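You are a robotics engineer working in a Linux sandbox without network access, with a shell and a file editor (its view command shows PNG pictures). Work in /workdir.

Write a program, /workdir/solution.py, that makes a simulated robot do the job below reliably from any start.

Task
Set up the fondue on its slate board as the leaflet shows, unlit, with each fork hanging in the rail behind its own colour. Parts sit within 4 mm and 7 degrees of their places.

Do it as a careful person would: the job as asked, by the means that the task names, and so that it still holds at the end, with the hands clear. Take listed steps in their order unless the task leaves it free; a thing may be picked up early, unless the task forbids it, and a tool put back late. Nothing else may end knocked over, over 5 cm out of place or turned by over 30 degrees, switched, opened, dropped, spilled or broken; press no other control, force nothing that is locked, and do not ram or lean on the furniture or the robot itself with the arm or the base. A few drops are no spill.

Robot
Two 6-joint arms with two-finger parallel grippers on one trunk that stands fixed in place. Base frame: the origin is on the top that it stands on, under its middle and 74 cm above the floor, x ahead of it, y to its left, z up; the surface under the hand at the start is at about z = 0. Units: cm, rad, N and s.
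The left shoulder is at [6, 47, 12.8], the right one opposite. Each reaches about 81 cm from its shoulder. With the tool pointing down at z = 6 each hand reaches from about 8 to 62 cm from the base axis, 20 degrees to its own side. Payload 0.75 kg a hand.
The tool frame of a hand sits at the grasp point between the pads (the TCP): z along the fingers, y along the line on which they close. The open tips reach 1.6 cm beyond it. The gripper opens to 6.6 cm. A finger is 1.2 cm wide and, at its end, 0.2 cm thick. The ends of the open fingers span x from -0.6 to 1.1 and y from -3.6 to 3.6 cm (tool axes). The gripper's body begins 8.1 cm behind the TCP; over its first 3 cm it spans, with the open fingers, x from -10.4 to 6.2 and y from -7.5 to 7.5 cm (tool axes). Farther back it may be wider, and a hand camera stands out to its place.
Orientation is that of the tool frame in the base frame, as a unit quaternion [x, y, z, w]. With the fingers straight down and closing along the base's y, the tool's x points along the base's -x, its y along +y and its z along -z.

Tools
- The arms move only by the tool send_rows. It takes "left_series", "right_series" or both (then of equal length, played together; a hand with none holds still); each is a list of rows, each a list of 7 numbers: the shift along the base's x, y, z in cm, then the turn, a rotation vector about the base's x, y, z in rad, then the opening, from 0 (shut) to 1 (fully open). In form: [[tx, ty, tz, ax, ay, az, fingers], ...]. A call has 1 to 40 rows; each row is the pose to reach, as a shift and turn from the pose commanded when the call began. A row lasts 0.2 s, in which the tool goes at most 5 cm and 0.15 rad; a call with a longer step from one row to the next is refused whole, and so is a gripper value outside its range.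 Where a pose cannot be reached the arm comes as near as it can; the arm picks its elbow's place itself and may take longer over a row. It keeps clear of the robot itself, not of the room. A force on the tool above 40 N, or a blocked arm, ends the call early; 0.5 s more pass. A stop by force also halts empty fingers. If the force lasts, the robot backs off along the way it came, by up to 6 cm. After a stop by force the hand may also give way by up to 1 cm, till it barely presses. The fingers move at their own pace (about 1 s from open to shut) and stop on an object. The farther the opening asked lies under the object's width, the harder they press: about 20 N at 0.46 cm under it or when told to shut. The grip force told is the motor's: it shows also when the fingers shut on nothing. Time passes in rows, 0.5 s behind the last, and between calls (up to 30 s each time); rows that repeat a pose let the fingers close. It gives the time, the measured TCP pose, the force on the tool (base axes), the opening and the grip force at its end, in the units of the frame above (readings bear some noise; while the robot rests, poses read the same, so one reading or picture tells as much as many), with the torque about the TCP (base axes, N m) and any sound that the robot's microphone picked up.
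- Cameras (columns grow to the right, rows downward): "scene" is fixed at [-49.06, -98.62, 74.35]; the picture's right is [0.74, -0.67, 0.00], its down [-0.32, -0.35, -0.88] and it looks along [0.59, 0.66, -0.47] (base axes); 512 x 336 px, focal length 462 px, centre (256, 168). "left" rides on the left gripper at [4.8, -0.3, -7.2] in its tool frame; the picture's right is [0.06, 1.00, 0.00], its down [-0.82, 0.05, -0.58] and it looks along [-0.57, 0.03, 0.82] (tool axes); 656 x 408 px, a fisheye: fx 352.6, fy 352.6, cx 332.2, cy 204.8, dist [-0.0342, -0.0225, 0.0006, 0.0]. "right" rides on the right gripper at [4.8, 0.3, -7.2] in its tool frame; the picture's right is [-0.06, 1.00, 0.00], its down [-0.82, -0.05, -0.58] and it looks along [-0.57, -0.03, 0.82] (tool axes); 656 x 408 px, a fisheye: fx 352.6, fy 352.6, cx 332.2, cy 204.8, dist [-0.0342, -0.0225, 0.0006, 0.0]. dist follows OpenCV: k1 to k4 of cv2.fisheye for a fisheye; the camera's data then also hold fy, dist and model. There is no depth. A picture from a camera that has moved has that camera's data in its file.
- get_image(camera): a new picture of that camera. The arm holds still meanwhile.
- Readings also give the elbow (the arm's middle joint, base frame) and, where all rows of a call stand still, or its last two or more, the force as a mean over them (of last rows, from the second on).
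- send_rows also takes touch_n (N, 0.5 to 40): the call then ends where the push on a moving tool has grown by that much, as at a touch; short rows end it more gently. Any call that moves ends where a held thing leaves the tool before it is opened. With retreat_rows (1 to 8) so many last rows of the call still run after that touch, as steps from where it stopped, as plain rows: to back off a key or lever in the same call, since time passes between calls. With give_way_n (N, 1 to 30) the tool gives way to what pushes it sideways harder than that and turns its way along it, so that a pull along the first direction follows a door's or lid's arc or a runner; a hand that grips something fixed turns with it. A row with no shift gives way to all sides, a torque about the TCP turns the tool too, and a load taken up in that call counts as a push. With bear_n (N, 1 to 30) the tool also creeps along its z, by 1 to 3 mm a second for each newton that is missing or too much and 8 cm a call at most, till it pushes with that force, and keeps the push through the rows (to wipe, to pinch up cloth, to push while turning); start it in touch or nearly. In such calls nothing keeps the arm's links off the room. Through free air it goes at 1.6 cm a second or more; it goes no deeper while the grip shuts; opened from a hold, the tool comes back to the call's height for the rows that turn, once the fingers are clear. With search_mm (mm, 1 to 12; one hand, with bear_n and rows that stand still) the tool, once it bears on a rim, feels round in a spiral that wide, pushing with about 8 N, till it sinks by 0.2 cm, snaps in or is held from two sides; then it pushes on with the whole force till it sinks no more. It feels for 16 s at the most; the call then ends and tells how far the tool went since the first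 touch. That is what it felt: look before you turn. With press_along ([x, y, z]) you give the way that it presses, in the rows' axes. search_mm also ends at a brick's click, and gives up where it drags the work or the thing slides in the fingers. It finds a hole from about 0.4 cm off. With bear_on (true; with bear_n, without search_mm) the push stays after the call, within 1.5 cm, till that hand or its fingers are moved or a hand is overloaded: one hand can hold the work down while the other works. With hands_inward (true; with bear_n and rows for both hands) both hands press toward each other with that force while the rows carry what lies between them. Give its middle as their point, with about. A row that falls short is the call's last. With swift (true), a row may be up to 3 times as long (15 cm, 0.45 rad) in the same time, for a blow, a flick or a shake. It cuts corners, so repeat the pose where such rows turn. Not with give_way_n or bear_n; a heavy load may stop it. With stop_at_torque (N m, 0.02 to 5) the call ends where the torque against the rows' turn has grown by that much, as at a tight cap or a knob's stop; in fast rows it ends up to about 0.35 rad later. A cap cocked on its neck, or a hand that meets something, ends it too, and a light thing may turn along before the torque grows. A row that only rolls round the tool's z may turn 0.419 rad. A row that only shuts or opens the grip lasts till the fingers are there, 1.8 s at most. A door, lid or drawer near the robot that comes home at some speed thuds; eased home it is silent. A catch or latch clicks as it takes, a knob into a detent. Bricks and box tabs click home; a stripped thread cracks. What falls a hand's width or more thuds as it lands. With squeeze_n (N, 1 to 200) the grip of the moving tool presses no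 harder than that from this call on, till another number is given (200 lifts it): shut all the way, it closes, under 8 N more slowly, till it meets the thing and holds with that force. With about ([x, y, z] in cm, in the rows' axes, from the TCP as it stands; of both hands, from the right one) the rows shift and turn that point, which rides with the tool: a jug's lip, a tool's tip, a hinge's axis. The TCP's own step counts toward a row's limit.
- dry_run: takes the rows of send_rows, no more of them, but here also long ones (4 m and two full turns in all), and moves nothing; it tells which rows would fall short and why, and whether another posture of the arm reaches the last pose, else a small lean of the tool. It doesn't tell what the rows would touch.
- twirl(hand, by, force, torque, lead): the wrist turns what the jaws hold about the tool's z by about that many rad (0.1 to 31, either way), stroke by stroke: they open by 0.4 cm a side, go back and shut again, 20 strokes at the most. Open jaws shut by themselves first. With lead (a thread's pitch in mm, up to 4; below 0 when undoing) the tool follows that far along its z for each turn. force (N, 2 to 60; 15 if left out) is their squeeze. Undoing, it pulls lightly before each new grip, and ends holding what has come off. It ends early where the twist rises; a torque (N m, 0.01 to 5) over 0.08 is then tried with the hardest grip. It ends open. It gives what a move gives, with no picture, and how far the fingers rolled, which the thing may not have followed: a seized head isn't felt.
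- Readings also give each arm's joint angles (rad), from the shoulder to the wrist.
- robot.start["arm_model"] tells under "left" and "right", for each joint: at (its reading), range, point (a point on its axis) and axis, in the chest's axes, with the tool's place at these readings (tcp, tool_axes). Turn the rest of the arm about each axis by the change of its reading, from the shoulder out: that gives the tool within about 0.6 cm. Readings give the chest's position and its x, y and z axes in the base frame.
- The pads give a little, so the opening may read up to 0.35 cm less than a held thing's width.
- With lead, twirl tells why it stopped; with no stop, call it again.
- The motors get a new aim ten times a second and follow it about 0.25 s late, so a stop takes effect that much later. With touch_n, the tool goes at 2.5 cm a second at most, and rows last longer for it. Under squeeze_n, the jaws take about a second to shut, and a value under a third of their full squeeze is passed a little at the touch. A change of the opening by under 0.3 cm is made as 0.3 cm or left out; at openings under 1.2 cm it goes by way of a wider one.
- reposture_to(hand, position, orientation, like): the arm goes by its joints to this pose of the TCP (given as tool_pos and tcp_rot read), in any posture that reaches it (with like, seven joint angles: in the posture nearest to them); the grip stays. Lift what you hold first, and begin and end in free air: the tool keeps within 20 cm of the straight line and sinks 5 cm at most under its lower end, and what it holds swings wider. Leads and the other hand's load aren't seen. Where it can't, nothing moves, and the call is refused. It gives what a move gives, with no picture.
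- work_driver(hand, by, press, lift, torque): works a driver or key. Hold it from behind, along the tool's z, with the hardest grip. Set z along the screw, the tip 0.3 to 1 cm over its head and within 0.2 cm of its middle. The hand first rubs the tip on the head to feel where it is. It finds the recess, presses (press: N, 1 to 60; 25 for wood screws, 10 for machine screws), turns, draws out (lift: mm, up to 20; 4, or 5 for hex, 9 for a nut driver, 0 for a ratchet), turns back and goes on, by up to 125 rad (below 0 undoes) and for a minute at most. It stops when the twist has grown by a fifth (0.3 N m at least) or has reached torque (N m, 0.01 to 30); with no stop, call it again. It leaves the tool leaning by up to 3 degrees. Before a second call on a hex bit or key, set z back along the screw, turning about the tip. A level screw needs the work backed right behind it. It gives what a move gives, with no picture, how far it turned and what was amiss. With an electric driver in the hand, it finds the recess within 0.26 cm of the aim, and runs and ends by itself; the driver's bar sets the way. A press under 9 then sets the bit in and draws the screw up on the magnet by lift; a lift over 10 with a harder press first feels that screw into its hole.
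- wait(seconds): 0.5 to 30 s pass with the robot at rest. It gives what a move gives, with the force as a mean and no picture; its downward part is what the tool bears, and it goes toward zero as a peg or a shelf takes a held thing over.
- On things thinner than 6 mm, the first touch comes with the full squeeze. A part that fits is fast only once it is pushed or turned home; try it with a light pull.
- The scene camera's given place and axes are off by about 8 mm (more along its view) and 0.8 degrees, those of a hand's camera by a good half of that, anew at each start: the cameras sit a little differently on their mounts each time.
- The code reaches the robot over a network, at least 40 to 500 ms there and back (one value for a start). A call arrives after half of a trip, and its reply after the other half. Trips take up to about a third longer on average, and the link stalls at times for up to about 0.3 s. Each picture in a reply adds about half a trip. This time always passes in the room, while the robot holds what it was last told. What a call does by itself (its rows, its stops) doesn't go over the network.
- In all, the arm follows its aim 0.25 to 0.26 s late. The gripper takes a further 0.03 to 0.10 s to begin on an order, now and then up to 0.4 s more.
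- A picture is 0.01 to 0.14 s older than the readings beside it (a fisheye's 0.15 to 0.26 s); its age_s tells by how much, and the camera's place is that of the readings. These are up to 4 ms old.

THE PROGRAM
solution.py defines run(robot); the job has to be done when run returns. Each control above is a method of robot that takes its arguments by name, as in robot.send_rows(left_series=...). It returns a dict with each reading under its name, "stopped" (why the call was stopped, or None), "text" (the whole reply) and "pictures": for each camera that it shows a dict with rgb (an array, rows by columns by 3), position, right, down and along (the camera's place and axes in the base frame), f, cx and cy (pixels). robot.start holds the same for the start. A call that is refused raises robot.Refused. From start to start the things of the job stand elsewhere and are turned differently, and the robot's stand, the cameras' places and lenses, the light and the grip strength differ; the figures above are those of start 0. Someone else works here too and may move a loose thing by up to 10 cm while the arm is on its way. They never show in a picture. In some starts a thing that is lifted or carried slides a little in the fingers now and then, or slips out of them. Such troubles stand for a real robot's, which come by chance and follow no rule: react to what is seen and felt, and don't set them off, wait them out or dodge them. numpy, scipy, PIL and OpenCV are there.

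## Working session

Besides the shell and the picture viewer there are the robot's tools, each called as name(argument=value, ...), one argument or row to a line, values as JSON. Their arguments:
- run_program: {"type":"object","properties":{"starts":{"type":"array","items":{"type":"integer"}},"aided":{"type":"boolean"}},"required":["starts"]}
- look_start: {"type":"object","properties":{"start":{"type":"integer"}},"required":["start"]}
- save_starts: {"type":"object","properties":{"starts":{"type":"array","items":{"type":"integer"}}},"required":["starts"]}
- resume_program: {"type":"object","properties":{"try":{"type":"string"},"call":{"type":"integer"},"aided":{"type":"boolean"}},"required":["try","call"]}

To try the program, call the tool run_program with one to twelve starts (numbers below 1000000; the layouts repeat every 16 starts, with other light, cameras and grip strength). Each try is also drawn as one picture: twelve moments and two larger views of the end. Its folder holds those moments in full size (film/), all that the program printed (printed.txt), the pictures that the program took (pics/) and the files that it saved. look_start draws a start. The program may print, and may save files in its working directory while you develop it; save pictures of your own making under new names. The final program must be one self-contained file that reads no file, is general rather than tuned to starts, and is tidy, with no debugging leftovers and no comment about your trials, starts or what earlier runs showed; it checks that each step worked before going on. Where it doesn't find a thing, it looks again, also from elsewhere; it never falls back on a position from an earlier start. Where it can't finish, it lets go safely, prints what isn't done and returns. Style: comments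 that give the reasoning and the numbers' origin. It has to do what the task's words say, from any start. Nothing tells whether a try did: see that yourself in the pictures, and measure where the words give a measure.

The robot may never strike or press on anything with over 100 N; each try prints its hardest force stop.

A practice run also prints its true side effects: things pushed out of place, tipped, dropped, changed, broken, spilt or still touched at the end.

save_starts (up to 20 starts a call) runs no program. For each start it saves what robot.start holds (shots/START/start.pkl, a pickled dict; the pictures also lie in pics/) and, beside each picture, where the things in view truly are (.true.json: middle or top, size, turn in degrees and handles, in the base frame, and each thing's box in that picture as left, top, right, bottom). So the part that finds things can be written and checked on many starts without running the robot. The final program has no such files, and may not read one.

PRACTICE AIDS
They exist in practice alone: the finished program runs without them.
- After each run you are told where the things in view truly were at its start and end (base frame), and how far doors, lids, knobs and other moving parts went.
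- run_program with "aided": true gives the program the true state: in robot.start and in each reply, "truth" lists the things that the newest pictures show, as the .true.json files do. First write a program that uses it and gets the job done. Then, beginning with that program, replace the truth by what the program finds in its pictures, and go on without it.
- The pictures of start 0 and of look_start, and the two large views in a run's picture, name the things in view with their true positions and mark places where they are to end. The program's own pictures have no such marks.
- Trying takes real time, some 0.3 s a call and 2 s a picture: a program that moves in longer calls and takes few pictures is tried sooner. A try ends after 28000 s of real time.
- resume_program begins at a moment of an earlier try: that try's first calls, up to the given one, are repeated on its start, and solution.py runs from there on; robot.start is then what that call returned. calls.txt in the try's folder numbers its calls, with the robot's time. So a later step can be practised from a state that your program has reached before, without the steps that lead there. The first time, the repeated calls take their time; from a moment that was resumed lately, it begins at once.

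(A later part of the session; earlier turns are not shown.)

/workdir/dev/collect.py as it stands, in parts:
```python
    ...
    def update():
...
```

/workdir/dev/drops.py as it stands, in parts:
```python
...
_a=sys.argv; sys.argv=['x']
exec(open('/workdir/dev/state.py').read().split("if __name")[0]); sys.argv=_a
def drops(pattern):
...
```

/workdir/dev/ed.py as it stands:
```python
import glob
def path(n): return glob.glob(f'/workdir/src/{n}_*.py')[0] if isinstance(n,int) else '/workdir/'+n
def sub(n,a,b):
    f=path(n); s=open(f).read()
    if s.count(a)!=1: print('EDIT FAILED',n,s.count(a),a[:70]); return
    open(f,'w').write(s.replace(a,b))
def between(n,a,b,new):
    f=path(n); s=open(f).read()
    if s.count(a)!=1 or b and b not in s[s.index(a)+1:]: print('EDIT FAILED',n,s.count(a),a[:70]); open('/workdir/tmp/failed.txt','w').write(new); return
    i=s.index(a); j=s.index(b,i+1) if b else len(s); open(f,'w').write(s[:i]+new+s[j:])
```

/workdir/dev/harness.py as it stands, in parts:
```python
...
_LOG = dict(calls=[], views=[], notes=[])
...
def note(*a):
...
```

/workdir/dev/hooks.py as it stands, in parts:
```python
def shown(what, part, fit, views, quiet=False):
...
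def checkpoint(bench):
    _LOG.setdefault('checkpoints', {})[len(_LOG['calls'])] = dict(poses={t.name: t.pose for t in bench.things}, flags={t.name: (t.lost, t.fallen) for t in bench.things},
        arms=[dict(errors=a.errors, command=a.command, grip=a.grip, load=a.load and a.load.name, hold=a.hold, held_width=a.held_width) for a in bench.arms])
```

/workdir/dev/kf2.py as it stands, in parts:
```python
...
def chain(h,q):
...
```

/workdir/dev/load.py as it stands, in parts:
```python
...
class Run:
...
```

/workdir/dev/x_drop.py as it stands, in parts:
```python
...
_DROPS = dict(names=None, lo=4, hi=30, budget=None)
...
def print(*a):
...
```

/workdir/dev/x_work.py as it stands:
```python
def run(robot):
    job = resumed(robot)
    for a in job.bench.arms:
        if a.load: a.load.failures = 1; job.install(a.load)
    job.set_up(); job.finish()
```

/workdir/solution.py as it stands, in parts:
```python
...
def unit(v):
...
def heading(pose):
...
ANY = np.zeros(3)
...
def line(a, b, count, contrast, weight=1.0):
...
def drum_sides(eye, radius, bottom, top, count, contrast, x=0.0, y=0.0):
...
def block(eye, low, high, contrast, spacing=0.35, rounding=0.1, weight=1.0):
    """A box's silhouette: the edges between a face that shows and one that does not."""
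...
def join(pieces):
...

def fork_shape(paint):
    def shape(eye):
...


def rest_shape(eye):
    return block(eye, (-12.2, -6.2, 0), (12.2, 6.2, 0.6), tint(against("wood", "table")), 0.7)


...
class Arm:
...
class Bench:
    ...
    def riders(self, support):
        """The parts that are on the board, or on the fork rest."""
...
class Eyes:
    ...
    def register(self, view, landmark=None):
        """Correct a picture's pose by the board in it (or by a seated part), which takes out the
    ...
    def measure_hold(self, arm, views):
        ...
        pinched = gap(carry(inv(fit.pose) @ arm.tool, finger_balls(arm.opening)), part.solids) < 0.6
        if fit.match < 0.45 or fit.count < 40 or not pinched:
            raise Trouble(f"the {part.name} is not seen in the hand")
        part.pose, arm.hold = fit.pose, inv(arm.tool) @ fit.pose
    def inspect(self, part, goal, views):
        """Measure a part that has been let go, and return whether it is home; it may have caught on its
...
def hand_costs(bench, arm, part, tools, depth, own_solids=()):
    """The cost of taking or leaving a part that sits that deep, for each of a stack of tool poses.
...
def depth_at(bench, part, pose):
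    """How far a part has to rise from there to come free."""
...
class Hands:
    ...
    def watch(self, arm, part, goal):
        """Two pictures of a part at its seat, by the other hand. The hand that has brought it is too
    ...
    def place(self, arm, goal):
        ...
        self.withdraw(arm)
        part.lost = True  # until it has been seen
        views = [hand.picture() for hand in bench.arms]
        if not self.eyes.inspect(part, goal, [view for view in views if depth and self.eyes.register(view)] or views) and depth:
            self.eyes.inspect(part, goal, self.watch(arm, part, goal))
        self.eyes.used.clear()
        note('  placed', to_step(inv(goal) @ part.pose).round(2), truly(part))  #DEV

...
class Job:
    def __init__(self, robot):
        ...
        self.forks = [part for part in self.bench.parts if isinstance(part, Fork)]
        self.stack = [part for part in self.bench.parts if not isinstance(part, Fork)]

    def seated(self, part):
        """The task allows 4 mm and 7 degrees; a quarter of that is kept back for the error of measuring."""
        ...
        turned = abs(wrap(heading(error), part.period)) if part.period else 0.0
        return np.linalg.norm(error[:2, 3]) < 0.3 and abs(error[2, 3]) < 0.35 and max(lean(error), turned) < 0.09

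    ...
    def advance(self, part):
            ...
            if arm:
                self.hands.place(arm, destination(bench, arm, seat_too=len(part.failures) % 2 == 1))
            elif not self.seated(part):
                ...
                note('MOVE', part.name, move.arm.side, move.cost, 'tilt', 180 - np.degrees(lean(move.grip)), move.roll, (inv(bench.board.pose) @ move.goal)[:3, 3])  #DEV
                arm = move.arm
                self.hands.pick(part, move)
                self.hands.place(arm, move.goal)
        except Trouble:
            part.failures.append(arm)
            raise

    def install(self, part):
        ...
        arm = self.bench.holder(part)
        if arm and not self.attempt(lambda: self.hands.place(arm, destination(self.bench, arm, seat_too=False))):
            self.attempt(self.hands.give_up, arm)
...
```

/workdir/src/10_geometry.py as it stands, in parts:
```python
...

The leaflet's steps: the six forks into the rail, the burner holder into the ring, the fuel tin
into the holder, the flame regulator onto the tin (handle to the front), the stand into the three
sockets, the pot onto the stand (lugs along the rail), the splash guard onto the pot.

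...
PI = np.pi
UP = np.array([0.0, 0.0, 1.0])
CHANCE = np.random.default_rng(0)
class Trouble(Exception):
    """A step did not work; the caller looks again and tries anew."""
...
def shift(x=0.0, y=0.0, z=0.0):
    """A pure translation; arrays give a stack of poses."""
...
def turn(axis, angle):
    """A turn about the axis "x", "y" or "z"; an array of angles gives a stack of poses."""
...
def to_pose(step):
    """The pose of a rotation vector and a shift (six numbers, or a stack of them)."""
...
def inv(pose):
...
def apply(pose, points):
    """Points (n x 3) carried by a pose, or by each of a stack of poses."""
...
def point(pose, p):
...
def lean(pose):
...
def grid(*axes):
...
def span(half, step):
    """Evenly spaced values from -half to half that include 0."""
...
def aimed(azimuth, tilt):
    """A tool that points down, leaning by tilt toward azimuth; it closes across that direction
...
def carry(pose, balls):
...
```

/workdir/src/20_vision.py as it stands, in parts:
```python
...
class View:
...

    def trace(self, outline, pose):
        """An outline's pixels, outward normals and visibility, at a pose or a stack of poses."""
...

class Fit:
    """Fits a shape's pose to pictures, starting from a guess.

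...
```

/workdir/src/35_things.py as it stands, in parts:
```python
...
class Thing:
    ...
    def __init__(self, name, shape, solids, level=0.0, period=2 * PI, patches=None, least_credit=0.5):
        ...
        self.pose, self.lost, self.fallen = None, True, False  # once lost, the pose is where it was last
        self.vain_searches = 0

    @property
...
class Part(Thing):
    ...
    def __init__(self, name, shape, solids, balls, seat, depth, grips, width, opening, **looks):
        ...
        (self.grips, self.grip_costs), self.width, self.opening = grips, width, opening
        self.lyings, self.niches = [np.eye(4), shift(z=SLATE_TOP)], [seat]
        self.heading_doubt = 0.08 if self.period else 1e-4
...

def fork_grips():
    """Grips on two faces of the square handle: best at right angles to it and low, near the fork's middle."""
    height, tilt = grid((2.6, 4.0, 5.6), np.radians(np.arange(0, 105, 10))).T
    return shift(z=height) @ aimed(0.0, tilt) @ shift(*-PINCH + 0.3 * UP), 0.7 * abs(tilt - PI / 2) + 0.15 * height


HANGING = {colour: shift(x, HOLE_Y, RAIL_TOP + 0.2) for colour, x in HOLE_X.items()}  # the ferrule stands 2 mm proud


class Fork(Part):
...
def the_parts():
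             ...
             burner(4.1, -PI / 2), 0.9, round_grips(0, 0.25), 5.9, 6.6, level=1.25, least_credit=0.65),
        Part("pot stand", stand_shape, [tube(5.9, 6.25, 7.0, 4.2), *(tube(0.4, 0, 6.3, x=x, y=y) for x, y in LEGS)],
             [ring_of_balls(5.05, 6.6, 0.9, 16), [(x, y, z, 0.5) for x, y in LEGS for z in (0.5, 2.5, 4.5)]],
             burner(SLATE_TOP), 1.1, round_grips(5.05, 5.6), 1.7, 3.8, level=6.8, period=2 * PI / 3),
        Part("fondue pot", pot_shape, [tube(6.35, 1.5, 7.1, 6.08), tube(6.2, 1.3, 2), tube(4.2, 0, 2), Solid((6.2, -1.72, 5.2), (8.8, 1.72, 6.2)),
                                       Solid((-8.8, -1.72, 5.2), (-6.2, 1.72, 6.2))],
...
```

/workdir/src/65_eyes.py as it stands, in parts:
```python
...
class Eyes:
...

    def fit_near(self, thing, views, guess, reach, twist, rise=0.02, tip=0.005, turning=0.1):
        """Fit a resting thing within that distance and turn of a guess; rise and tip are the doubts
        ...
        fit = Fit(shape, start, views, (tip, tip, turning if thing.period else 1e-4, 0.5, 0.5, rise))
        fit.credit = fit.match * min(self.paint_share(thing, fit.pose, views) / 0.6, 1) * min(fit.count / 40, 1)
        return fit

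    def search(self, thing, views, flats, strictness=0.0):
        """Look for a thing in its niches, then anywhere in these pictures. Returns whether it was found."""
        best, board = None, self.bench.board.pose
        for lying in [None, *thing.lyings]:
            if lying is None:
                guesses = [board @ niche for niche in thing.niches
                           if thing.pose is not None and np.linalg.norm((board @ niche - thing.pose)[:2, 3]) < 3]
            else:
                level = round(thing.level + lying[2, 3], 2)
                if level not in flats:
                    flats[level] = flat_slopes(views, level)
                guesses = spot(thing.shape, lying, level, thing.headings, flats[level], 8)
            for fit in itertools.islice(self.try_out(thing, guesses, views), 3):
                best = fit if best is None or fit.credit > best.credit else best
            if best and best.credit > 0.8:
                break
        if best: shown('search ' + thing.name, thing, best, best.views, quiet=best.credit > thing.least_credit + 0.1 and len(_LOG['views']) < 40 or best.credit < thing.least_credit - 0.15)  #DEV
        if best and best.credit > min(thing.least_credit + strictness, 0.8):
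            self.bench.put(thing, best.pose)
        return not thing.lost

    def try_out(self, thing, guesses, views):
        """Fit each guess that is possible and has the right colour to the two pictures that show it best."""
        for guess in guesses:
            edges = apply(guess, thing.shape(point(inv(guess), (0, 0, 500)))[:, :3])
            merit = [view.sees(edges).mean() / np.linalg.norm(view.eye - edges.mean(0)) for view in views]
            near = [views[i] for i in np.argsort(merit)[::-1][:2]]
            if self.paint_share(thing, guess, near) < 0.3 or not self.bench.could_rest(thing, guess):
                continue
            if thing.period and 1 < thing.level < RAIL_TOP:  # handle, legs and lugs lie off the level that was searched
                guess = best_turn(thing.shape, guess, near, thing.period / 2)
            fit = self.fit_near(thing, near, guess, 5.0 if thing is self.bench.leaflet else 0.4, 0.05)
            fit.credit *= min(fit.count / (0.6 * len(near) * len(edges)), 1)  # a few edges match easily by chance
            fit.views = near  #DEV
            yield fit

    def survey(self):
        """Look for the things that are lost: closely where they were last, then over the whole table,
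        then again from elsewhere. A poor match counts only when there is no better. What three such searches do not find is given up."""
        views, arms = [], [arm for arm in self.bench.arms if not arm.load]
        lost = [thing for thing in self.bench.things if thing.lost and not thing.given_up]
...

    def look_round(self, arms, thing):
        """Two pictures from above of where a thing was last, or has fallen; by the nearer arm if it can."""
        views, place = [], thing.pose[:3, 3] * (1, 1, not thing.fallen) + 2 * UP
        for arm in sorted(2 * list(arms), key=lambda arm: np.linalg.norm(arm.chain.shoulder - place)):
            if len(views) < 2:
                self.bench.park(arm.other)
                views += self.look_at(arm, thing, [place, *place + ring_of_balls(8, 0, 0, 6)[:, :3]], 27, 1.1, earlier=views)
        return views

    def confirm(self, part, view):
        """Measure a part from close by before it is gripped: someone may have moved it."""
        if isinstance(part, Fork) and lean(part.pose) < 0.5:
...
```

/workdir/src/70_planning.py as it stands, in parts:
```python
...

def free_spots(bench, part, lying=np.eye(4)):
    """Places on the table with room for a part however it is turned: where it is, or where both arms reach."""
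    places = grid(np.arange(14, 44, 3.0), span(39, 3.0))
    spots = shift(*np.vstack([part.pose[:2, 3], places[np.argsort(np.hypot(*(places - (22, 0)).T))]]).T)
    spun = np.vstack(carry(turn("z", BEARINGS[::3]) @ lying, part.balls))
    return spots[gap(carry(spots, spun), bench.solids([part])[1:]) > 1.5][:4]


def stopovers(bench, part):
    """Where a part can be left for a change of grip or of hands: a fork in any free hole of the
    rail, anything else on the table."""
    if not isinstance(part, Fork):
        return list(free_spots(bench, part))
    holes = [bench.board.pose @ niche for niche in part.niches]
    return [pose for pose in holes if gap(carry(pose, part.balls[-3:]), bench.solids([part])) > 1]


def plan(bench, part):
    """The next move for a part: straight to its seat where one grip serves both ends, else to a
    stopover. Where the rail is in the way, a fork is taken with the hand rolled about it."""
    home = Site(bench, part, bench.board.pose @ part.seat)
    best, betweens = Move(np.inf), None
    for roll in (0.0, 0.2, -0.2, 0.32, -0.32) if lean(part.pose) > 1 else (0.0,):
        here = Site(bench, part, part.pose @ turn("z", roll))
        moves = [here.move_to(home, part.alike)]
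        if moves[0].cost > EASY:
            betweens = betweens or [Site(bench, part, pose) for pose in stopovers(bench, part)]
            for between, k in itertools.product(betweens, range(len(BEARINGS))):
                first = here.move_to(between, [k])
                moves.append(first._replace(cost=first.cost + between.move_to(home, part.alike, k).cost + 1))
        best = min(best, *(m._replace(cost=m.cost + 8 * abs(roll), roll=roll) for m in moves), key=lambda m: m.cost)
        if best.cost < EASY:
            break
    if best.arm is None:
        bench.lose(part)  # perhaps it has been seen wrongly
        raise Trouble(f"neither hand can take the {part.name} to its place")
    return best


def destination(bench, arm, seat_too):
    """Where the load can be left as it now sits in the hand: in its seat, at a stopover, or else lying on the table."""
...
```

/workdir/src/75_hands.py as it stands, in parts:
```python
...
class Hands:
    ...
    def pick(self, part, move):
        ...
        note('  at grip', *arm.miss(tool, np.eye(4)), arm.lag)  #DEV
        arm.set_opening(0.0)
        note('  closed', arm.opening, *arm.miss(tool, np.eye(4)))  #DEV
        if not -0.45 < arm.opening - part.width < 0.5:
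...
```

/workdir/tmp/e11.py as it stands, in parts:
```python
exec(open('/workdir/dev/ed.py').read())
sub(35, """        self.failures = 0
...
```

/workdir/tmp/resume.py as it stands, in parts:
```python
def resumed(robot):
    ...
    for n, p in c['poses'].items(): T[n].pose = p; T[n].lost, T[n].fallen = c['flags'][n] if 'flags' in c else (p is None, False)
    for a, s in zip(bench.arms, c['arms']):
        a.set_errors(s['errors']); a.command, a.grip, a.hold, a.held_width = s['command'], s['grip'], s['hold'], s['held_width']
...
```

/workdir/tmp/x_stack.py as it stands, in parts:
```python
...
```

View /workdir/tmp/a.png

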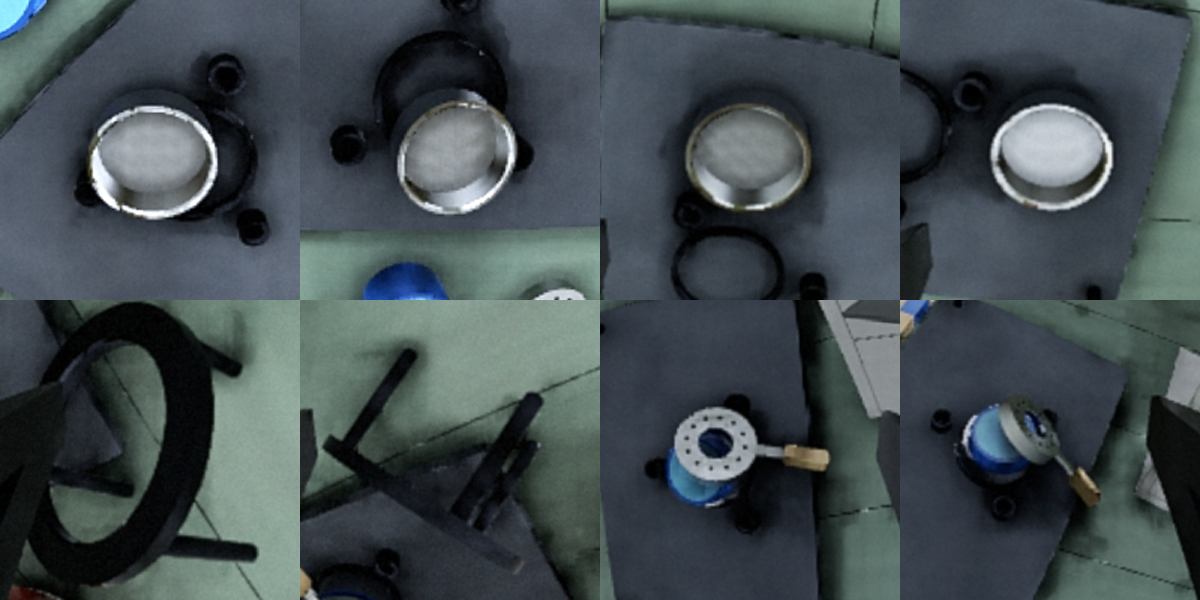

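```bash
cd /workdir && cat > tmp/e12.py <<'EOF'
exec(open('/workdir/dev/ed.py').read())
sub(20, '''class Fit:
''', '''def spot_rim(views, radius, place, solids, count):
    """Likely poses of a circular edge that lies anyhow within 9 cm of a place. Each free cell of space is
    rated as a piece of edge in each direction, and the circle is slid through the ratings in every attitude."""
    cell = 0.35
    axes = (*(c + span(9 + radius, cell) for c in place[:2]), np.arange(-radius, 16 + radius, cell))
    size, pad = np.array([len(axis) for axis in axes]), int(round(radius / cell))
    cells = grid(*axes)
    free = np.concatenate([gap(np.pad(some, ((0, 0), (0, 1)))[:, None], solids) > 0.2 for some in np.array_split(cells, 20)])
    sights, ratings, found = [], {}, []
    for view in views:
        pixels = view.pixels(cells[free])
        seen = view.sees(cells[free], pixels)
        u, v = (pixels * seen[:, None] + 0.5).astype(int).T
        moves = [(view.pixels(cells[free] + axis / 10) - pixels) @ (1, 1j) for axis in np.eye(3)]
        sights.append((seen * view.grain()[v, u], np.array(moves, np.complex64)))

    def rating(way):
        if way not in ratings:
            ratings[way] = np.zeros(len(cells), np.float32)
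            for grain, moves in sights:
                along = (np.float32(way) @ moves) ** 2
                ratings[way][free] += np.maximum((grain * along.conj()).real, 0) / (abs(along) + 1e-6)
        return ratings[way].reshape(size)

    step = 0.55 / radius
    for tilt in np.arange(0, PI / 2 + step / 2, step):
        for attitude in turn("z", np.arange(0, 2 * PI, step / (np.sin(tilt) + 1e-6))) @ turn("x", tilt):
            total = np.zeros(size - 2 * pad, np.float32)
            for sample in attitude @ turn("z", np.arange(32) * PI / 16):
                way, corner = np.rint(2.2 * sample[:3, 1]), np.rint(sample[:3, 0] * radius / cell).astype(int) + pad
                total += rating(max(tuple(way), tuple(-way)))[tuple(map(slice, corner, corner + total.shape))]
            middle = [axis[i + pad] for axis, i in zip(axes, np.unravel_index(total.argmax(), total.shape))]
            found.append((total.max(), shift(*middle) @ attitude))
    poses = []
    for _, pose in sorted(found, key=lambda rated: -rated[0]):
        if all(np.linalg.norm((pose - other)[:3, 2:] * (radius, 1)) > 1.2 for other in poses) and len(poses) < count:
            poses.append(pose)
    return poses


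class Fit:
''')
sub(20, '''    def trace(self, outline, pose):''', '''    def grain(self):
        """How the edges near each pixel run, as a complex number: twice their angle, and their strength (0 to 1)."""
        slope = np.moveaxis(self.slopes(1.0), -2, -1) @ np.complex64((1j, -1))
        grain = (slope ** 2).sum(-1) / ((abs(slope) ** 2).sum(-1) + 0.2 ** 2)
        return cv2.GaussianBlur(grain.real, (0, 0), 2) + 1j * cv2.GaussianBlur(grain.imag, (0, 0), 2)

    def trace(self, outline, pose):''')
EOF
python3 tmp/e12.py; sed -n '/^def span/,/^def aimed/p;/^class Solid/,$p' src/10_geometry.py
cat > tmp/t3.py <<'EOF'
exec(open('/workdir/dev/drops.py').read().split("if __name")[0].replace('split("if __name','split("if __"+"name')) if 0 else None
import sys; sys.path.insert(0,'dev')
from drops import *
RIM={'burner holder':2.85,'fuel tin':2.45,'flame regulator':2.95,'pot stand':5.9,'fondue pot':6.2,'splash guard':6.6}
for d,R,b,part,v,c,yaw,tilt in drops(sys.argv[1]):
    V=[R.view(v+1),R.view(v+2)]; t=time.time()
    P=spot_rim(V,RIM[part.name],part.pose[:3,3],b.solids([part]),5)
    print(d,part.name,c.round(1),tilt,round(time.time()-t),'s',*[f'{p[:3,3].round(1)} {np.degrees(lean(p)):.0f};' for p in P[:3]])
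EOF
OMP_NUM_THREADS=1 python3 tmp/t3.py "023*"
```

```text
def span(half, step):
    """Evenly spaced values from -half to half that include 0."""
    n = int(half / step + 0.5)
    return np.arange(-n, n + 1) * step


def aimed(azimuth, tilt):
class Solid:
    """A box between two corners, or (with inner and outer radius) a tube about the z axis."""

    def __init__(self, low, high, radii=None, pose=np.eye(4)):
        self.low, self.high, self.radii, self.pose = np.array(low, float), np.array(high, float), radii, pose

    def at(self, pose):
        return Solid(self.low, self.high, self.radii, pose @ self.pose)

    def distance(self, points):
        p = (points - self.pose[:3, 3]) @ self.pose[:3, :3]
        out = np.maximum(self.low - p, p - self.high)
        if self.radii:
            r = np.hypot(p[..., 0], p[..., 1])
            out = np.stack([np.maximum(self.radii[0] - r, r - self.radii[1]), out[..., 2]], -1)
        return np.linalg.norm(np.maximum(out, 0), axis=-1) + np.minimum(out.max(-1), 0)


def tube(outer, bottom, top, inner=-99.0, x=0.0, y=0.0):
    return Solid((0, 0, bottom), (0, 0, top), (inner, outer), shift(x, y))


def carry(pose, balls):
    centres = apply(pose, balls[:, :3])
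    return np.concatenate([centres, np.broadcast_to(balls[:, 3:], centres.shape[:-1] + (1,))], -1)


def ring_of_balls(radius, z, size, count=12):
    a = np.arange(count) * 2 * PI / count
    return np.c_[radius * np.cos(a), radius * np.sin(a), np.full(count, z), np.full(count, size)]


def gap(balls, solids):
    """The least distance between a set of balls (or each set of a stack) and the solids."""
    least = np.full(balls.shape[:-2], 99.0)
    for solid in solids:
        least = np.minimum(least, (solid.distance(balls[..., :3]) - balls[..., 3]).min(-1))
    return least


def gap_between(balls, others):
    apart = np.linalg.norm(balls[..., :, None, :3] - others[..., None, :, :3], axis=-1)
    return (apart - balls[..., :, None, 3] - others[..., None, :, 3]).min((-1, -2))


023_start0 burner holder [36.6  2.7  3.1] 0.0 3 s [36.6  2.6  4.2] 0; [37.   2.9  4.2] 33; [37.   2.6  3.5] 33;
023_start3 burner holder [34.5  9.5  2.5] 0.0 3 s [34.3  9.6  3.8] 0; [33.3  1.2  2.4] 11; [34.3  9.3  3.1] 22;
023_start6 burner holder [21.1  8.3  1.1] 0.0 3 s [21.2  8.6  1.7] 0; [21.2  8.6  1.7] 33; [21.2  8.9  1.4] 22;
023_start6 fuel tin [15.3 -9.1  1.6] 0.0 2 s [15.4 -8.5  2.8] 0; [15.1 -8.9  3.5] 26; [15.4 -8.5  2.5] 39;
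023_start6 flame regulator [24.4 -4.8  0.9] 0.0 2 s [25.3 -2.2  1.3] 0; [24.9 -2.2  1.6] 32; [24.9 -1.8  2. ] 32;
023_start6 pot stand [31.8 16.1  4.4] 53.0 8 s [29.7 28.3  6.3] 64; [32.8 14.   6.7] 48; [31.4 10.5  6.3] 75;
023_start8 burner holder [32.1 18.2  1.1] 0.0 3 s [31.7 18.   1.7] 0; [41.2 14.1  3.1] 66; [31.7 18.3  1.7] 33;
023_start8 fuel tin [27.1 -1.5  1.6] 0.0 2 s [27.  -1.6  3.2] 0; [27.  -1.6  3.5] 39; [27.4 -1.3  2.1] 26;
023_start8 flame regulator [51.2 -5.7  3.7] 43.0 2 s [52.2 -3.4  4.4] 32; [52.2 -3.7  5.1] 43; [41.7 -4.4 14.9] 64;
```

```bash
cd /workdir && cat > tmp/e13.py <<'EOF'
exec(open('/workdir/dev/ed.py').read())
between(65, "    def search(self, thing", "    def survey(self):", '''    def search(self, thing, views, flats, strictness=0.0):
        """Look for a thing in its niches, then anywhere in these pictures. Returns whether it was found."""
        fits, board = [], self.bench.board.pose
        for lying in [None, *thing.lyings]:
            if lying is None:
                guesses = [board @ niche for niche in thing.niches
                           if thing.pose is not None and np.linalg.norm((board @ niche - thing.pose)[:2, 3]) < 3]
            else:
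                level = round(thing.level + lying[2, 3], 2)
                if level not in flats:
                    flats[level] = flat_slopes(views, level)
                guesses = spot(thing.shape, lying, level, thing.headings, flats[level], 8)
            fits += itertools.islice(self.try_out(thing, guesses, views), 3)
            fits.sort(key=lambda fit: -fit.credit)
            if fits and fits[0].credit > 0.8:
                break
        if thing.handled:
            fits += self.try_askew(thing, [fit.pose for fit in fits[:2]], views)
        best = max(fits, key=lambda fit: fit.credit, default=None)
        if best: shown('search ' + thing.name, thing, best, best.views, quiet=best.credit > thing.least_credit + 0.1 and len(_LOG['views']) < 40 or best.credit < thing.least_credit - 0.15)  #DEV
        if best and best.credit > min(thing.least_credit + strictness, 0.8):
            self.bench.put(thing, best.pose)
        return not thing.lost

    def best_views(self, thing, pose, views, count=2):
        """The pictures that show a thing best, and how many samples of its outline they should hold at least."""
        edges = apply(pose, thing.shape(point(inv(pose), (0, 0, 500)))[:, :3])
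        merit = [view.sees(edges).mean() / np.linalg.norm(view.eye - edges.mean(0)) for view in views]
        best = [views[i] for i in np.argsort(merit)[::-1][:count]]
        return best, 0.6 * len(best) * len(edges)

    def try_out(self, thing, guesses, views):
        """Fit each guess that is possible and has the right colour."""
        for guess in guesses:
            near, samples = self.best_views(thing, guess, views)
            if self.paint_share(thing, guess, near) < 0.3 or not (thing.handled or self.bench.could_rest(thing, guess)):
                continue
            if thing.period and 1 < thing.level < RAIL_TOP:  # handle, legs and lugs lie off the level that was searched
                guess = best_turn(thing.shape, guess, near, thing.period / 2)
            yield self.fit_near(thing, near, guess, 5.0 if thing is self.bench.leaflet else 0.4, 0.05, samples)

    def try_askew(self, part, level_poses, views):
        """A part that has left the hand may lean on something, and a fork may be rolled over or
        mistaken end for end. With that much freedom a fit has to be a little better to count."""
        if isinstance(part, Fork):
            pivot = shift(z=HANDLE_END / 2)
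            guesses = [pose @ pivot @ turn("y", a) @ turn("z", b) for pose in level_poses if lean(pose) > 1
                       for a in (0, PI) for b in (0, PI / 2)]
        else:
            pivot = shift(z=part.level)
            guesses = spot_rim(self.best_views(part, part.pose, views, 3)[0], part.solids[0].radii[1] - 0.1,
                               part.pose[:3, 3], self.bench.solids([part]), 5)
        for guess in guesses:
            guess = guess @ inv(pivot)
            near, samples = self.best_views(part, guess, views, 3)
            for size in (1.0, 0.4):
                steps = size * CHANCE.uniform(-1, 1, (1000, 6)) * (0.2, 0.2, 0, 0.6, 0.6, 0.6)
                guess = best_of(part.shape, guess @ pivot @ to_pose(np.vstack([0 * steps[0], steps])) @ inv(pivot), near)
                if part.period and not isinstance(part, Fork):
                    guess = best_turn(part.shape, guess, near, part.period / 2)
            fit = self.fit_near(part, near, guess, 0.2, 0.0, samples, rise=0.5, tip=0.05)
            fit.credit -= 0.03
            yield fit

''')
sub(65, "def fit_near(self, thing, views, guess, reach, twist, rise=0.02", "def fit_near(self, thing, views, guess, reach, twist, samples=40, rise=0.02")
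sub(65, """The fit's credit (0 to 1) says how sure it is.\"\"\"""", """The fit's credit (0 to 1) says how sure it is; it is cut where
        fewer than so many samples are in sight, since a few edges match easily by chance.\"\"\"""")
sub(65, """min(fit.count / 40, 1)
        return fit
""", """min(fit.count / samples, 1)
        fit.views = views  #DEV
        return fit
""")
sub(35, """        self.vain_searches = 0
""", """        self.handled, self.vain_searches = False, 0
""")
sub(35, "self.lyings, self.niches = [np.eye(4), shift(z=SLATE_TOP)], [seat]", "self.niches = [seat]")
sub(75, """        arm.set_opening(0.0)
        note('  closed'""", """        part.handled = True
        arm.set_opening(0.0)
        note('  closed'""")
EOF
python3 tmp/e13.py
cat > tmp/t3.py <<'EOF'
import sys; sys.path.insert(0,'dev')
import drops as D
from drops import *
for d,R,b,part,v,c,yaw,tilt in drops(sys.argv[1]):
    n=int(os.environ.get('N',2)); V=[R.view(v+1+i) for i in range(n)]; t=time.time(); part.handled=True; got=[]
    D.shown=lambda w,p,fit,*a,**k: got.append(fit)
    ok=Eyes(b).search(part,V,{},0.18); s=''
    if got:
        p=got[0].pose; B=part.balls; mid=((B[:,:3]+B[:,3:]).max(0)+(B[:,:3]-B[:,3:]).min(0))/2
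        s=f'cr {got[0].credit:.2f} err {(point(p,mid)-c).round(1)} tilt {np.degrees(lean(p)):.0f}'
        if isinstance(part,Fork): s+=f' quarter true {abs(np.cos(np.arctan2(p[1,2],p[0,2])-np.radians(yaw))):.1f} got {abs(p[2,0]):.1f}'
    print(d[4:],part.name[:8],c[2].round(1),tilt,'|',ok,round(time.time()-t),'s',s)
EOF
(OMP_NUM_THREADS=1 python3 tmp/t3.py "023*" > tmp/o1 2>&1 &  OMP_NUM_THREADS=1 python3 tmp/t3.py "022*" > tmp/o2 2>&1; wait; cat tmp/o1 tmp/o2)
```

```text
start0 burner h 3.1 0.0 | True 4 s cr 0.90 err [0.1 0.  0. ] tilt 1
start3 burner h 2.5 0.0 | True 4 s cr 0.93 err [-0.2  0.1 -0. ] tilt 2
start6 burner h 1.1 0.0 | True 4 s cr 0.93 err [ 0.1  0.4 -0. ] tilt 0
start6 fuel tin 1.6 0.0 | True 4 s cr 0.98 err [-0.1  0.3 -0. ] tilt 0
start6 flame re 0.9 0.0 | True 8 s cr 0.95 err [-0.1  0.2 -0.1] tilt 0
start6 pot stan 4.4 53.0 | True 7 s cr 0.77 err [ 0.3 -0.   0.1] tilt 53
start8 burner h 1.1 0.0 | True 4 s cr 0.88 err [-0.1 -0.1 -0. ] tilt 0
start8 fuel tin 1.6 0.0 | True 3 s cr 0.98 err [ 0.  -0.1 -0. ] tilt 0
start8 flame re 3.7 43.0 | True 8 s cr 0.83 err [-0.1 -0.1  0.1] tilt 43
start0 red fork 1.3 93.0 | False 2 s cr 0.46 err [-0.1 -0.3  0. ] tilt 89 quarter true 1.0 got 1.0
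start0 yellow f 1.4 96.0 | True 2 s cr 0.86 err [0.1 0.2 0.2] tilt 95 quarter true 0.0 got 0.0
start0 green fo 0.6 90.0 | True 3 s cr 0.84 err [-0.2 -0.2  0. ] tilt 90 quarter true 0.0 got 0.0
start0 blue for 1.2 94.0 | False 4 s cr 0.19 err [ 2.4  0.9 -0.6] tilt 90 quarter true 0.2 got 0.0
start0 white fo 1.6 97.0 | True 3 s cr 0.92 err [-0.1 -0.1 -0.2] tilt 97 quarter true 1.0 got 1.0
start0 purple f 0.6 90.0 | True 3 s cr 0.79 err [-0.4 -0.1  0. ] tilt 88 quarter true 1.0 got 1.0
start1 red fork 1.3 95.0 | True 2 s cr 0.86 err [-0.2  0.   0. ] tilt 95 quarter true 1.0 got 1.0
start1 yellow f 0.6 90.0 | True 2 s cr 0.86 err [ 0.1  0.1 -0. ] tilt 90 quarter true 0.0 got 0.0
start1 green fo 1.8 90.0 | True 2 s cr 0.81 err [-0.2  0.2 -0.2] tilt 91 quarter true 0.0 got 0.0
start1 blue for 0.6 90.0 | False 2 s cr 0.31 err [-0.2 37.8 -0. ] tilt 90 quarter true 0.1 got 0.0
start1 white fo 1.2 94.0 | True 2 s cr 0.91 err [-0.4  0.   0. ] tilt 93 quarter true 1.0 got 0.0
start1 purple f 2.0 100.0 | True 2 s cr 0.84 err [-0.4  0.1  0.1] tilt 100 quarter true 1.0 got 1.0
start5 red fork 1.8 90.0 | True 2 s cr 0.76 err [ 0.   0.  -1.2] tilt 90 quarter true 0.0 got 0.0
start5 yellow f 0.6 90.0 | False 3 s cr 0.68 err [-0.4 -0.2  0.3] tilt 89 quarter true 0.0 got 0.2
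start5 green fo 1.8 90.0 | True 2 s cr 0.74 err [-0.7 -0.1  0. ] tilt 90 quarter true 0.0 got 0.0
start5 blue for 1.8 90.0 | True 2 s cr 0.91 err [-0.3 -0.1  0. ] tilt 90 quarter true 0.0 got 0.0
start5 white fo 0.6 90.0 | True 3 s cr 0.88 err [-0.1 -0.1  0. ] tilt 90 quarter true 0.0 got 0.0
start5 purple f 1.8 90.0 | True 2 s cr 0.89 err [-0.4 -0.1 -0. ] tilt 90 quarter true 0.0 got 0.0
```

```bash
cd /workdir && cat > tmp/e14.py <<'EOF'
exec(open('/workdir/dev/ed.py').read())
between(65, "    def try_out(self, thing", "    def try_askew(self", '''    def try_out(self, thing, guesses, views):
        """Fit each guess that has the right colour and is possible, or might be so askew."""
        for guess in guesses:
            near, samples = self.best_views(thing, guess, views)
            rests = self.bench.could_rest(thing, guess)
            if self.paint_share(thing, guess, near) < 0.3 or not (rests or thing.handled):
                continue
            if thing.period and 1 < thing.level < RAIL_TOP:  # handle, legs and lugs lie off the level that was searched
                guess = best_turn(thing.shape, guess, near, thing.period / 2)
            fit = self.fit_near(thing, near, guess, 5.0 if thing is self.bench.leaflet else 0.4, 0.05, samples)
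            fit.credit *= 1.0 if rests else 0.8
            yield fit

''')
between(65, "    def look_round(self, arms", "    def confirm(self", '''    def look_round(self, arms, thing):
        """Pictures from above of where a thing was last, or has fallen; by the nearer arm if it can.
        Two may tell nothing of the height of a long thing, so what may lie askew gets three."""
        views, place = [], thing.pose[:3, 3] * (1, 1, not thing.fallen) + 2 * UP
        for arm in sorted(3 * list(arms), key=lambda arm: np.linalg.norm(arm.chain.shoulder - place)):
            if len(views) < 2 + thing.handled:
                self.bench.park(arm.other)
                views += self.look_at(arm, thing, [place, *place + ring_of_balls(8, 0, 0, 6)[:, :3]], 27, 1.1, earlier=views)
        return views

''')
between(35, "def fork_grips():", "HANGING = ", '''def fork_grips():
    """Grips on two faces of the square handle: best at right angles to it and low, near the fork's middle,
    with the tips 2 mm past it. Off the bare table it has to be taken less deep."""
    height, tilt, deep = grid((2.6, 4.0, 5.6), np.radians(np.arange(0, 125, 10)), (0.3, -0.1)).T
    return (shift(z=height) @ aimed(0.0, tilt) @ shift(*-PINCH) @ shift(z=deep),
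            0.7 * abs(tilt - PI / 2) + 0.15 * height + 2.0 * ((deep < 0) | (tilt > 1.8)))


''')
between(70, "def free_spots(", "def destination(", '''def free_spots(bench, part, lying=np.eye(4)):
    """Places on the table with room for a part however it is turned: where it is, or where both arms reach."""
    places = grid(np.arange(14, 44, 3.0), span(39, 3.0))
    spots = shift(*np.vstack([part.pose[:2, 3], places[np.argsort(np.hypot(*(places - (22, 0)).T))]]).T)
    spun = np.vstack(carry(turn("z", BEARINGS[::3]) @ lying, part.balls))
    return spots[gap(carry(spots, spun), bench.solids([part])[1:]) > 1.5][:4]


def stopovers(bench, part):
    """Where a part can be left for a change of grip or of hands: a fork in any free hole of the
    rail, anything else on the table."""
    if not isinstance(part, Fork):
        return list(free_spots(bench, part))
    holes = [bench.board.pose @ niche for niche in part.niches]
    return [pose for pose in holes if gap(carry(pose, part.balls[-3:]), bench.solids([part])) > 1]


def lay_anew(bench, fork, heres):
    """For a fork that lies the wrong way round: a move that lays it down with its tines toward the arm."""
    for spot, (roll, here), arm in itertools.product(free_spots(bench, fork, fork.lyings[0])[::-1], heres.items(), bench.arms):
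        move = here.move_to(Site(bench, fork, spot @ turn("z", arm.bearing(spot[:2, 3]) + PI / 2) @ fork.lyings[0]), range(0, 24, 6))
        if move.arm is arm:
            return move._replace(roll=roll)


def plan(bench, part):
    """The next move for a part: straight to its seat where one grip serves both ends, else to a
    stopover. Where the rail is in the way, a fork is taken with the hand rolled about it."""
    home = Site(bench, part, bench.board.pose @ part.seat)
    lying = isinstance(part, Fork) and lean(part.pose) > 1
    best, heres, betweens = Move(np.inf), {}, None
    for roll in (0.0, 0.2, -0.2, 0.32, -0.32, 0.5, -0.5) if lying else (0.0,):
        here = heres[roll] = Site(bench, part, part.pose @ turn("z", roll))
        moves = [here.move_to(home, part.alike)]
        if moves[0].cost > EASY:
            betweens = betweens or [Site(bench, part, pose) for pose in stopovers(bench, part)]
            for between, k in itertools.product(betweens, range(len(BEARINGS))):
                first = here.move_to(between, [k])
                moves.append(first._replace(cost=first.cost + between.move_to(home, part.alike, k).cost + 1))
        best = min(best, *(m._replace(cost=m.cost + 30 * roll ** 2, roll=roll) for m in moves), key=lambda m: m.cost)
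        if best.cost < EASY:
            break
    best = best if best.arm else lying and lay_anew(bench, part, heres)
    if not best:
        bench.lose(part)  # perhaps it has been seen wrongly
        raise Trouble(f"neither hand can take the {part.name} to its place")
    return best


''')
EOF
python3 tmp/e14.py
cat > tmp/t4.py <<'EOF'
import sys; sys.path.insert(0,'dev')
import drops as D
from drops import *
for d,R,b,part,v,c,yaw,tilt in drops(sys.argv[1]):
    n=int(os.environ.get('N',2)); V=[R.view(v+1+i) for i in range(n)]; part.handled=True
    if not Eyes(b).search(part,V,{},0.0): continue
    t=time.time()
    try:
        m=plan(b,part); s=f'{m.arm.side} {m.cost:.1f} roll {m.roll} tilt {180-np.degrees(lean(m.grip)):.0f} goal {(inv(b.board.pose)@m.goal)[:3,3].round()}'
    except Trouble as e: s='NONE '+str(point(inv(b.board.pose),part.pose[:3,3]).round())
    print(d[4:],part.name[:8],c.round(1),part.pose[:3,2].round(1),round(time.time()-t),'s',s)
EOF
(OMP_NUM_THREADS=1 python3 tmp/t4.py "023*" > tmp/o1 2>&1 &  OMP_NUM_THREADS=1 python3 tmp/t4.py "022*" > tmp/o2 2>&1; wait; cat tmp/o1 tmp/o2)
```

```text
start0 burner h [36.6  2.7  3.1] [-0. -0.  1.] 0 s left 1.4 roll 0.0 tilt 12 goal [ 0. -2.  1.]
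start3 burner h [34.5  9.5  2.5] [-0. -0.  1.] 0 s left 1.4 roll 0.0 tilt 12 goal [-0. -2.  1.]
start6 burner h [21.1  8.3  1.1] [-0. -0.  1.] 0 s left 1.4 roll 0.0 tilt 12 goal [ 0. -2.  1.]
start6 fuel tin [15.3 -9.1  1.6] [ 0. -0.  1.] 0 s left 1.5 roll 0.0 tilt 18 goal [ 0. -2.  2.]
start6 flame re [24.4 -4.8  0.9] [-0. -0.  1.] 0 s left 1.7 roll 0.0 tilt 12 goal [ 0. -2.  4.]
start6 pot stan [31.8 16.1  4.4] [ 0.3 -0.7  0.6] 0 s right 1.8 roll 0.0 tilt 12 goal [ 0. -2.  1.]
start8 burner h [32.1 18.2  1.1] [-0.  -0.1  1. ] 0 s left 4.0 roll 0.0 tilt 48 goal [ 0. -2.  1.]
start8 fuel tin [27.1 -1.5  1.6] [-0. -0.  1.] 0 s right 1.8 roll 0.0 tilt 30 goal [ 0. -2.  2.]
start8 flame re [51.2 -5.7  3.7] [ 0.4 -0.5  0.7] 1 s right 9.4 roll 0.0 tilt 48 goal [ 0. -2.  4.]
start0 yellow f [29.8 -0.1  1.4] [-1.  -0.1 -0.1] 10 s left 8.0 roll -0.2 tilt 80 goal [-6.  8. 13.]
start0 green fo [ 45.1 -17.5   0.6] [ 1.  0. -0.] 3 s right 6.9 roll 0.2 tilt 90 goal [-2.  8. 13.]
start0 white fo [56.  -7.   1.6] [ 0.2  1.  -0.1] 45 s NONE [ 9. 15.  1.]
start0 purple f [ 56.2 -20.7   0.6] [0. 1. 0.] 3 s right 15.9 roll -0.2 tilt 110 goal [10.  8. 13.]
start1 red fork [ 41.1 -34.5   1.3] [ 1.   0.2 -0.1] 2 s right 5.1 roll 0.0 tilt 90 goal [-10.   8.  13.]
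start1 yellow f [ 41.7 -20.8   0.6] [1.  0.3 0. ] 4 s right 9.0 roll 0.2 tilt 100 goal [-6.  8. 13.]
start1 green fo [ 33.  -46.1   1.8] [ 1.   0.1 -0. ] 1 s right 5.3 roll 0.0 tilt 70 goal [-2.  8. 13.]
start1 white fo [ 42.3 -36.2   1.2] [ 0.9  0.3 -0.1] 1 s right 1.8 roll 0.0 tilt 90 goal [ 6.  8. 13.]
start1 purple f [ 38.7 -36.4   2. ] [ 0.9  0.4 -0.2] 1 s right 1.9 roll 0.0 tilt 90 goal [10.  8. 13.]
start5 red fork [ 38.4 -28.5   1.8] [ 1. -0. -0.] 6 s right 6.8 roll 0.0 tilt 90 goal [ 6.  8. 13.]
start5 yellow f [ 43.9 -12.9   0.6] [0.8 0.5 0. ] 40 s NONE [18.  8.  1.]
start5 green fo [ 38.9 -36.6   1.8] [ 1.  0. -0.] 1 s right 3.7 roll 0.0 tilt 90 goal [-2.  8. 13.]
start5 blue for [ 40.6 -18.7   1.8] [1.  0.1 0. ] 1 s right 3.2 roll 0.0 tilt 90 goal [ 2.  8. 13.]
start5 white fo [49.9  4.6  0.6] [ 0.3  1.  -0. ] 4 s left 14.7 roll 0.0 tilt 50 goal [-6.  8. 13.]
start5 purple f [ 38.4 -24.3   1.8] [ 1. -0. -0.] 1 s right 2.0 roll 0.0 tilt 80 goal [10.  8. 13.]
```

```bash
cd /workdir && cat > tmp/e15.py <<'EOF'
exec(open('/workdir/dev/ed.py').read())
between(70, "def lay_anew(", "def destination(", '''def plan(bench, part):
    """The next move for a part: straight to its seat where one grip serves both ends, else to a
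    stopover. Where the rail is in the way, a lying fork is taken with the hand rolled about it."""
    home = Site(bench, part, bench.board.pose @ part.seat)
    lying = isinstance(part, Fork) and lean(part.pose) > 1
    best, betweens = Move(np.inf), None
    for roll in (0.0, 0.2, -0.2, 0.32, -0.32, 0.5, -0.5) if lying else (0.0,):
        here = Site(bench, part, part.pose @ turn("z", roll))
        moves = [here.move_to(home, part.alike)]
        if moves[0].cost > EASY:
            betweens = betweens or [Site(bench, part, pose) for pose in stopovers(bench, part)]
            for between, k in itertools.product(betweens, range(len(BEARINGS))):
                first = here.move_to(between, [k])
                moves.append(first._replace(cost=first.cost + between.move_to(home, part.alike, k).cost + 1))
        moves = [move._replace(cost=move.cost + 30 * roll ** 2, roll=roll) for move in moves]
        best = min(best, *moves, key=lambda move: move.cost)
        if best.cost < EASY + 30 * roll ** 2:
            break
    if best.arm is None:
        bench.lose(part)  # perhaps it has been seen wrongly
        raise Trouble(f"neither hand can take the {part.name} to its place")
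    return best


''')
EOF
python3 tmp/e15.py
cat > tmp/t5.py <<'EOF'
exec(open('/workdir/dev/load.py').read())
out=[]
for d in sorted(glob.glob('runs/021*')+glob.glob('runs/022*')):
    R=Run(d); T={t.name:t for t in R.bench.things}; s=''
    for k,f in enumerate(R.L['fits']):
        if f['what']=='hold' and 'fork' in f['name']:
            V=[R.view(i) for i in f['views']]
            for v,c in zip(V,f['cams']): v.place(c)
            sh=T[f['name']].shape
            fit=Fit(lambda e:(lambda o:o[o[:,2]<-1.5])(sh(e)),f['pose'],V,(1e-3,)*6)
            s+=f' {fit.match:.2f}'[:1]+f'{fit.match*100:.0f}/{fit.count}'
    print(d[5:],s)
EOF
OMP_NUM_THREADS=1 python3 tmp/t5.py
```

```text
021_start17  85/80 94/80 95/80 92/80 96/80 94/80 92/80
021_start18  88/80 89/80 80/80 96/80 86/80 78/80 72/80 88/80
021_start19  86/80 96/80 88/80 81/80 84/80 84/80 76/80 79/80
021_start21  98/80 86/80 86/80 88/80 95/80 85/80 90/80 94/80
021_start22  89/80 89/80 86/80 91/80 96/80 88/80 88/80
021_start23  91/80 91/80 85/80 84/80 86/80 90/80 91/74 96/80 94/80
022_start0  89/75 99/79
022_start1  85/80 88/80 92/80 94/80 92/80 38/80 29/80 74/80 92/80
022_start5  90/77 90/80 84/80 90/80 92/80
```

```bash
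cd /workdir && cat > tmp/e16.py <<'EOF'
exec(open('/workdir/dev/ed.py').read())
between(35, "def fork_shape(paint):", "def rest_shape(eye):", '''def shaft_shape(eye):
    across = unit(np.cross(UP, eye))
    tines = 0.06 * across + (0.26 * np.sign(across[0]), 0, 0)
    return join([drum_sides(eye, 0.37, -0.95, -0.3, 2, ANY), drum_sides(eye, 0.15, -7.2, -1.7, 14, ANY),
                 line(tines - 9.7 * UP, tines - 8.0 * UP, 6, ANY), line(-tines - 8.0 * UP, -tines - 9.7 * UP, 6, ANY)])


def fork_shape(paint):
    return lambda eye: join([block(eye, (-0.6, -0.6, 0), (0.6, 0.6, HANDLE_END), paint, 0.25), shaft_shape(eye)])


''')
sub(65, """        if fit.match < 0.45 or fit.count < 40 or not pinched:
""", """        whole = not isinstance(part, Fork) or Fit(shaft_shape, fit.pose, views, (1e-3,) * 6).match > 0.52
        if fit.match < 0.45 or fit.count < 40 or not (pinched and whole):
""")
sub(65, """                self.bench.park(arm.other)
                views += self.look_at(arm, thing, [place, *place + ring_of_balls(8, 0, 0, 6)[:, :3]], 27, 1.1, earlier=views)
""", """                self.bench.park(arm.other)
                views += self.look_at(arm, thing, [place, *place + ring_of_balls(8, 0, 0, 6)[:, :3]], 27, 1.1, earlier=views)
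        if thing in self.bench.riders(self.bench.board) and not self.bench.board.lost:
            for view in views:
                self.register(view)
""")
sub(65, """            fit = self.fit_near(part, near, guess, 0.2, 0.0, samples, rise=0.5, tip=0.05)
            fit.credit -= 0.03
""", """            fit = self.fit_near(part, near, guess, 0.2, 0.0, samples, rise=0.5, tip=0.05)
            if fit.pose[2, 3] + 3 * lean(fit.pose) < 0.6:  # there is nothing so low to lean on
                fit = self.fit_near(part, near, shift(*fit.pose[:2, 3]) @ turn("z", heading(fit.pose)), 0.2, 0.0, samples)
            fit.credit -= 0.03
""")
between(75, "        part.lost = True  # until it has been seen", "        self.eyes.used.clear()", '''        part.lost = True  # until it has been seen
        if depth:
            views = [view for view in map(Arm.picture, bench.arms) if self.eyes.register(view)]
            if not (views and self.eyes.inspect(part, goal, views)):
                self.eyes.inspect(part, goal, self.watch(arm, part, goal))
''')
between(70, "def destination(", None, '''def destination(bench, arm, setbacks):
    """Where to take a load as it now sits in the hand: after one setback to its seat if that can be
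    reached, after two to a stopover, and after more to the table."""
    part, turns = arm.load, turn("z", BEARINGS)
    seat = bench.board.pose @ part.seat
    choices = [seat @ turns[part.alike]] if setbacks < 2 else []
    if setbacks < 3:
        choices += [pose @ turns for pose in stopovers(bench, part) if not np.allclose(pose, seat)]
    lyings = (turns[:, None] @ part.lyings[0] @ turns[::part.grip_step]).reshape(-1, 4, 4)
    choices += [spot @ lyings for spot in free_spots(bench, part, part.lyings[0])]
    for poses in choices:
        costs = hand_costs(bench, arm, part, poses @ inv(arm.hold), depth_at(bench, part, poses[0]))
        if costs.min() < np.inf:
            return poses[costs.argmin()]
    raise Trouble(f"there is nowhere to leave the {part.name}")


''')
sub(80, "destination(bench, arm, seat_too=len(part.failures) % 2 == 1)", "destination(bench, arm, self.setbacks)")
sub(80, "destination(self.bench, arm, seat_too=False)", "destination(self.bench, arm, 3)")
sub(80, """                arm = move.arm
""", """                arm, self.setbacks = move.arm, 0
""")
sub(80, """            part.failures.append(arm)
""", """            part.failures.append(arm)
            self.setbacks += 1
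""")
sub(80, """if not isinstance(part, Fork)]
""", """if not isinstance(part, Fork)]
        self.setbacks = 0  # since the last grip
""")
sub(80, "and max(lean(error), turned) < 0.09", "and lean(error) < 0.06 and turned < 0.09")
EOF
python3 tmp/e16.py; sed -i 's/a.load.failures = 1; job.install/job.setbacks = 1; job.install/' dev/x_work.py
sed -i 's/flags={t.name: (t.lost, t.fallen) for t in bench.things},/flags={t.name: (t.lost, t.fallen) for t in bench.things}, handled={t.name: t.handled for t in bench.things},/' dev/hooks.py
sed -i "s/^    for a, s in zip(bench.arms, c\['arms'\]):/    for n, h in c.get('handled', {{}}).items(): T[n].handled = h\n&/" dev/resume.py
cat > tmp/x_all.py <<'EOF'
_DROPS.update(names=['holder', 'tin', 'regul', 'stand', 'pot', 'guard', 'fork'], lo=5, hi=17)
EOF
dev/build.sh dev dev/x_drop.py tmp/x_stack.py; python3 -m pyflakes solution.py 2>&1 | head
```

```text
2171 solution.py
python3.13: No module named pyflakes
```

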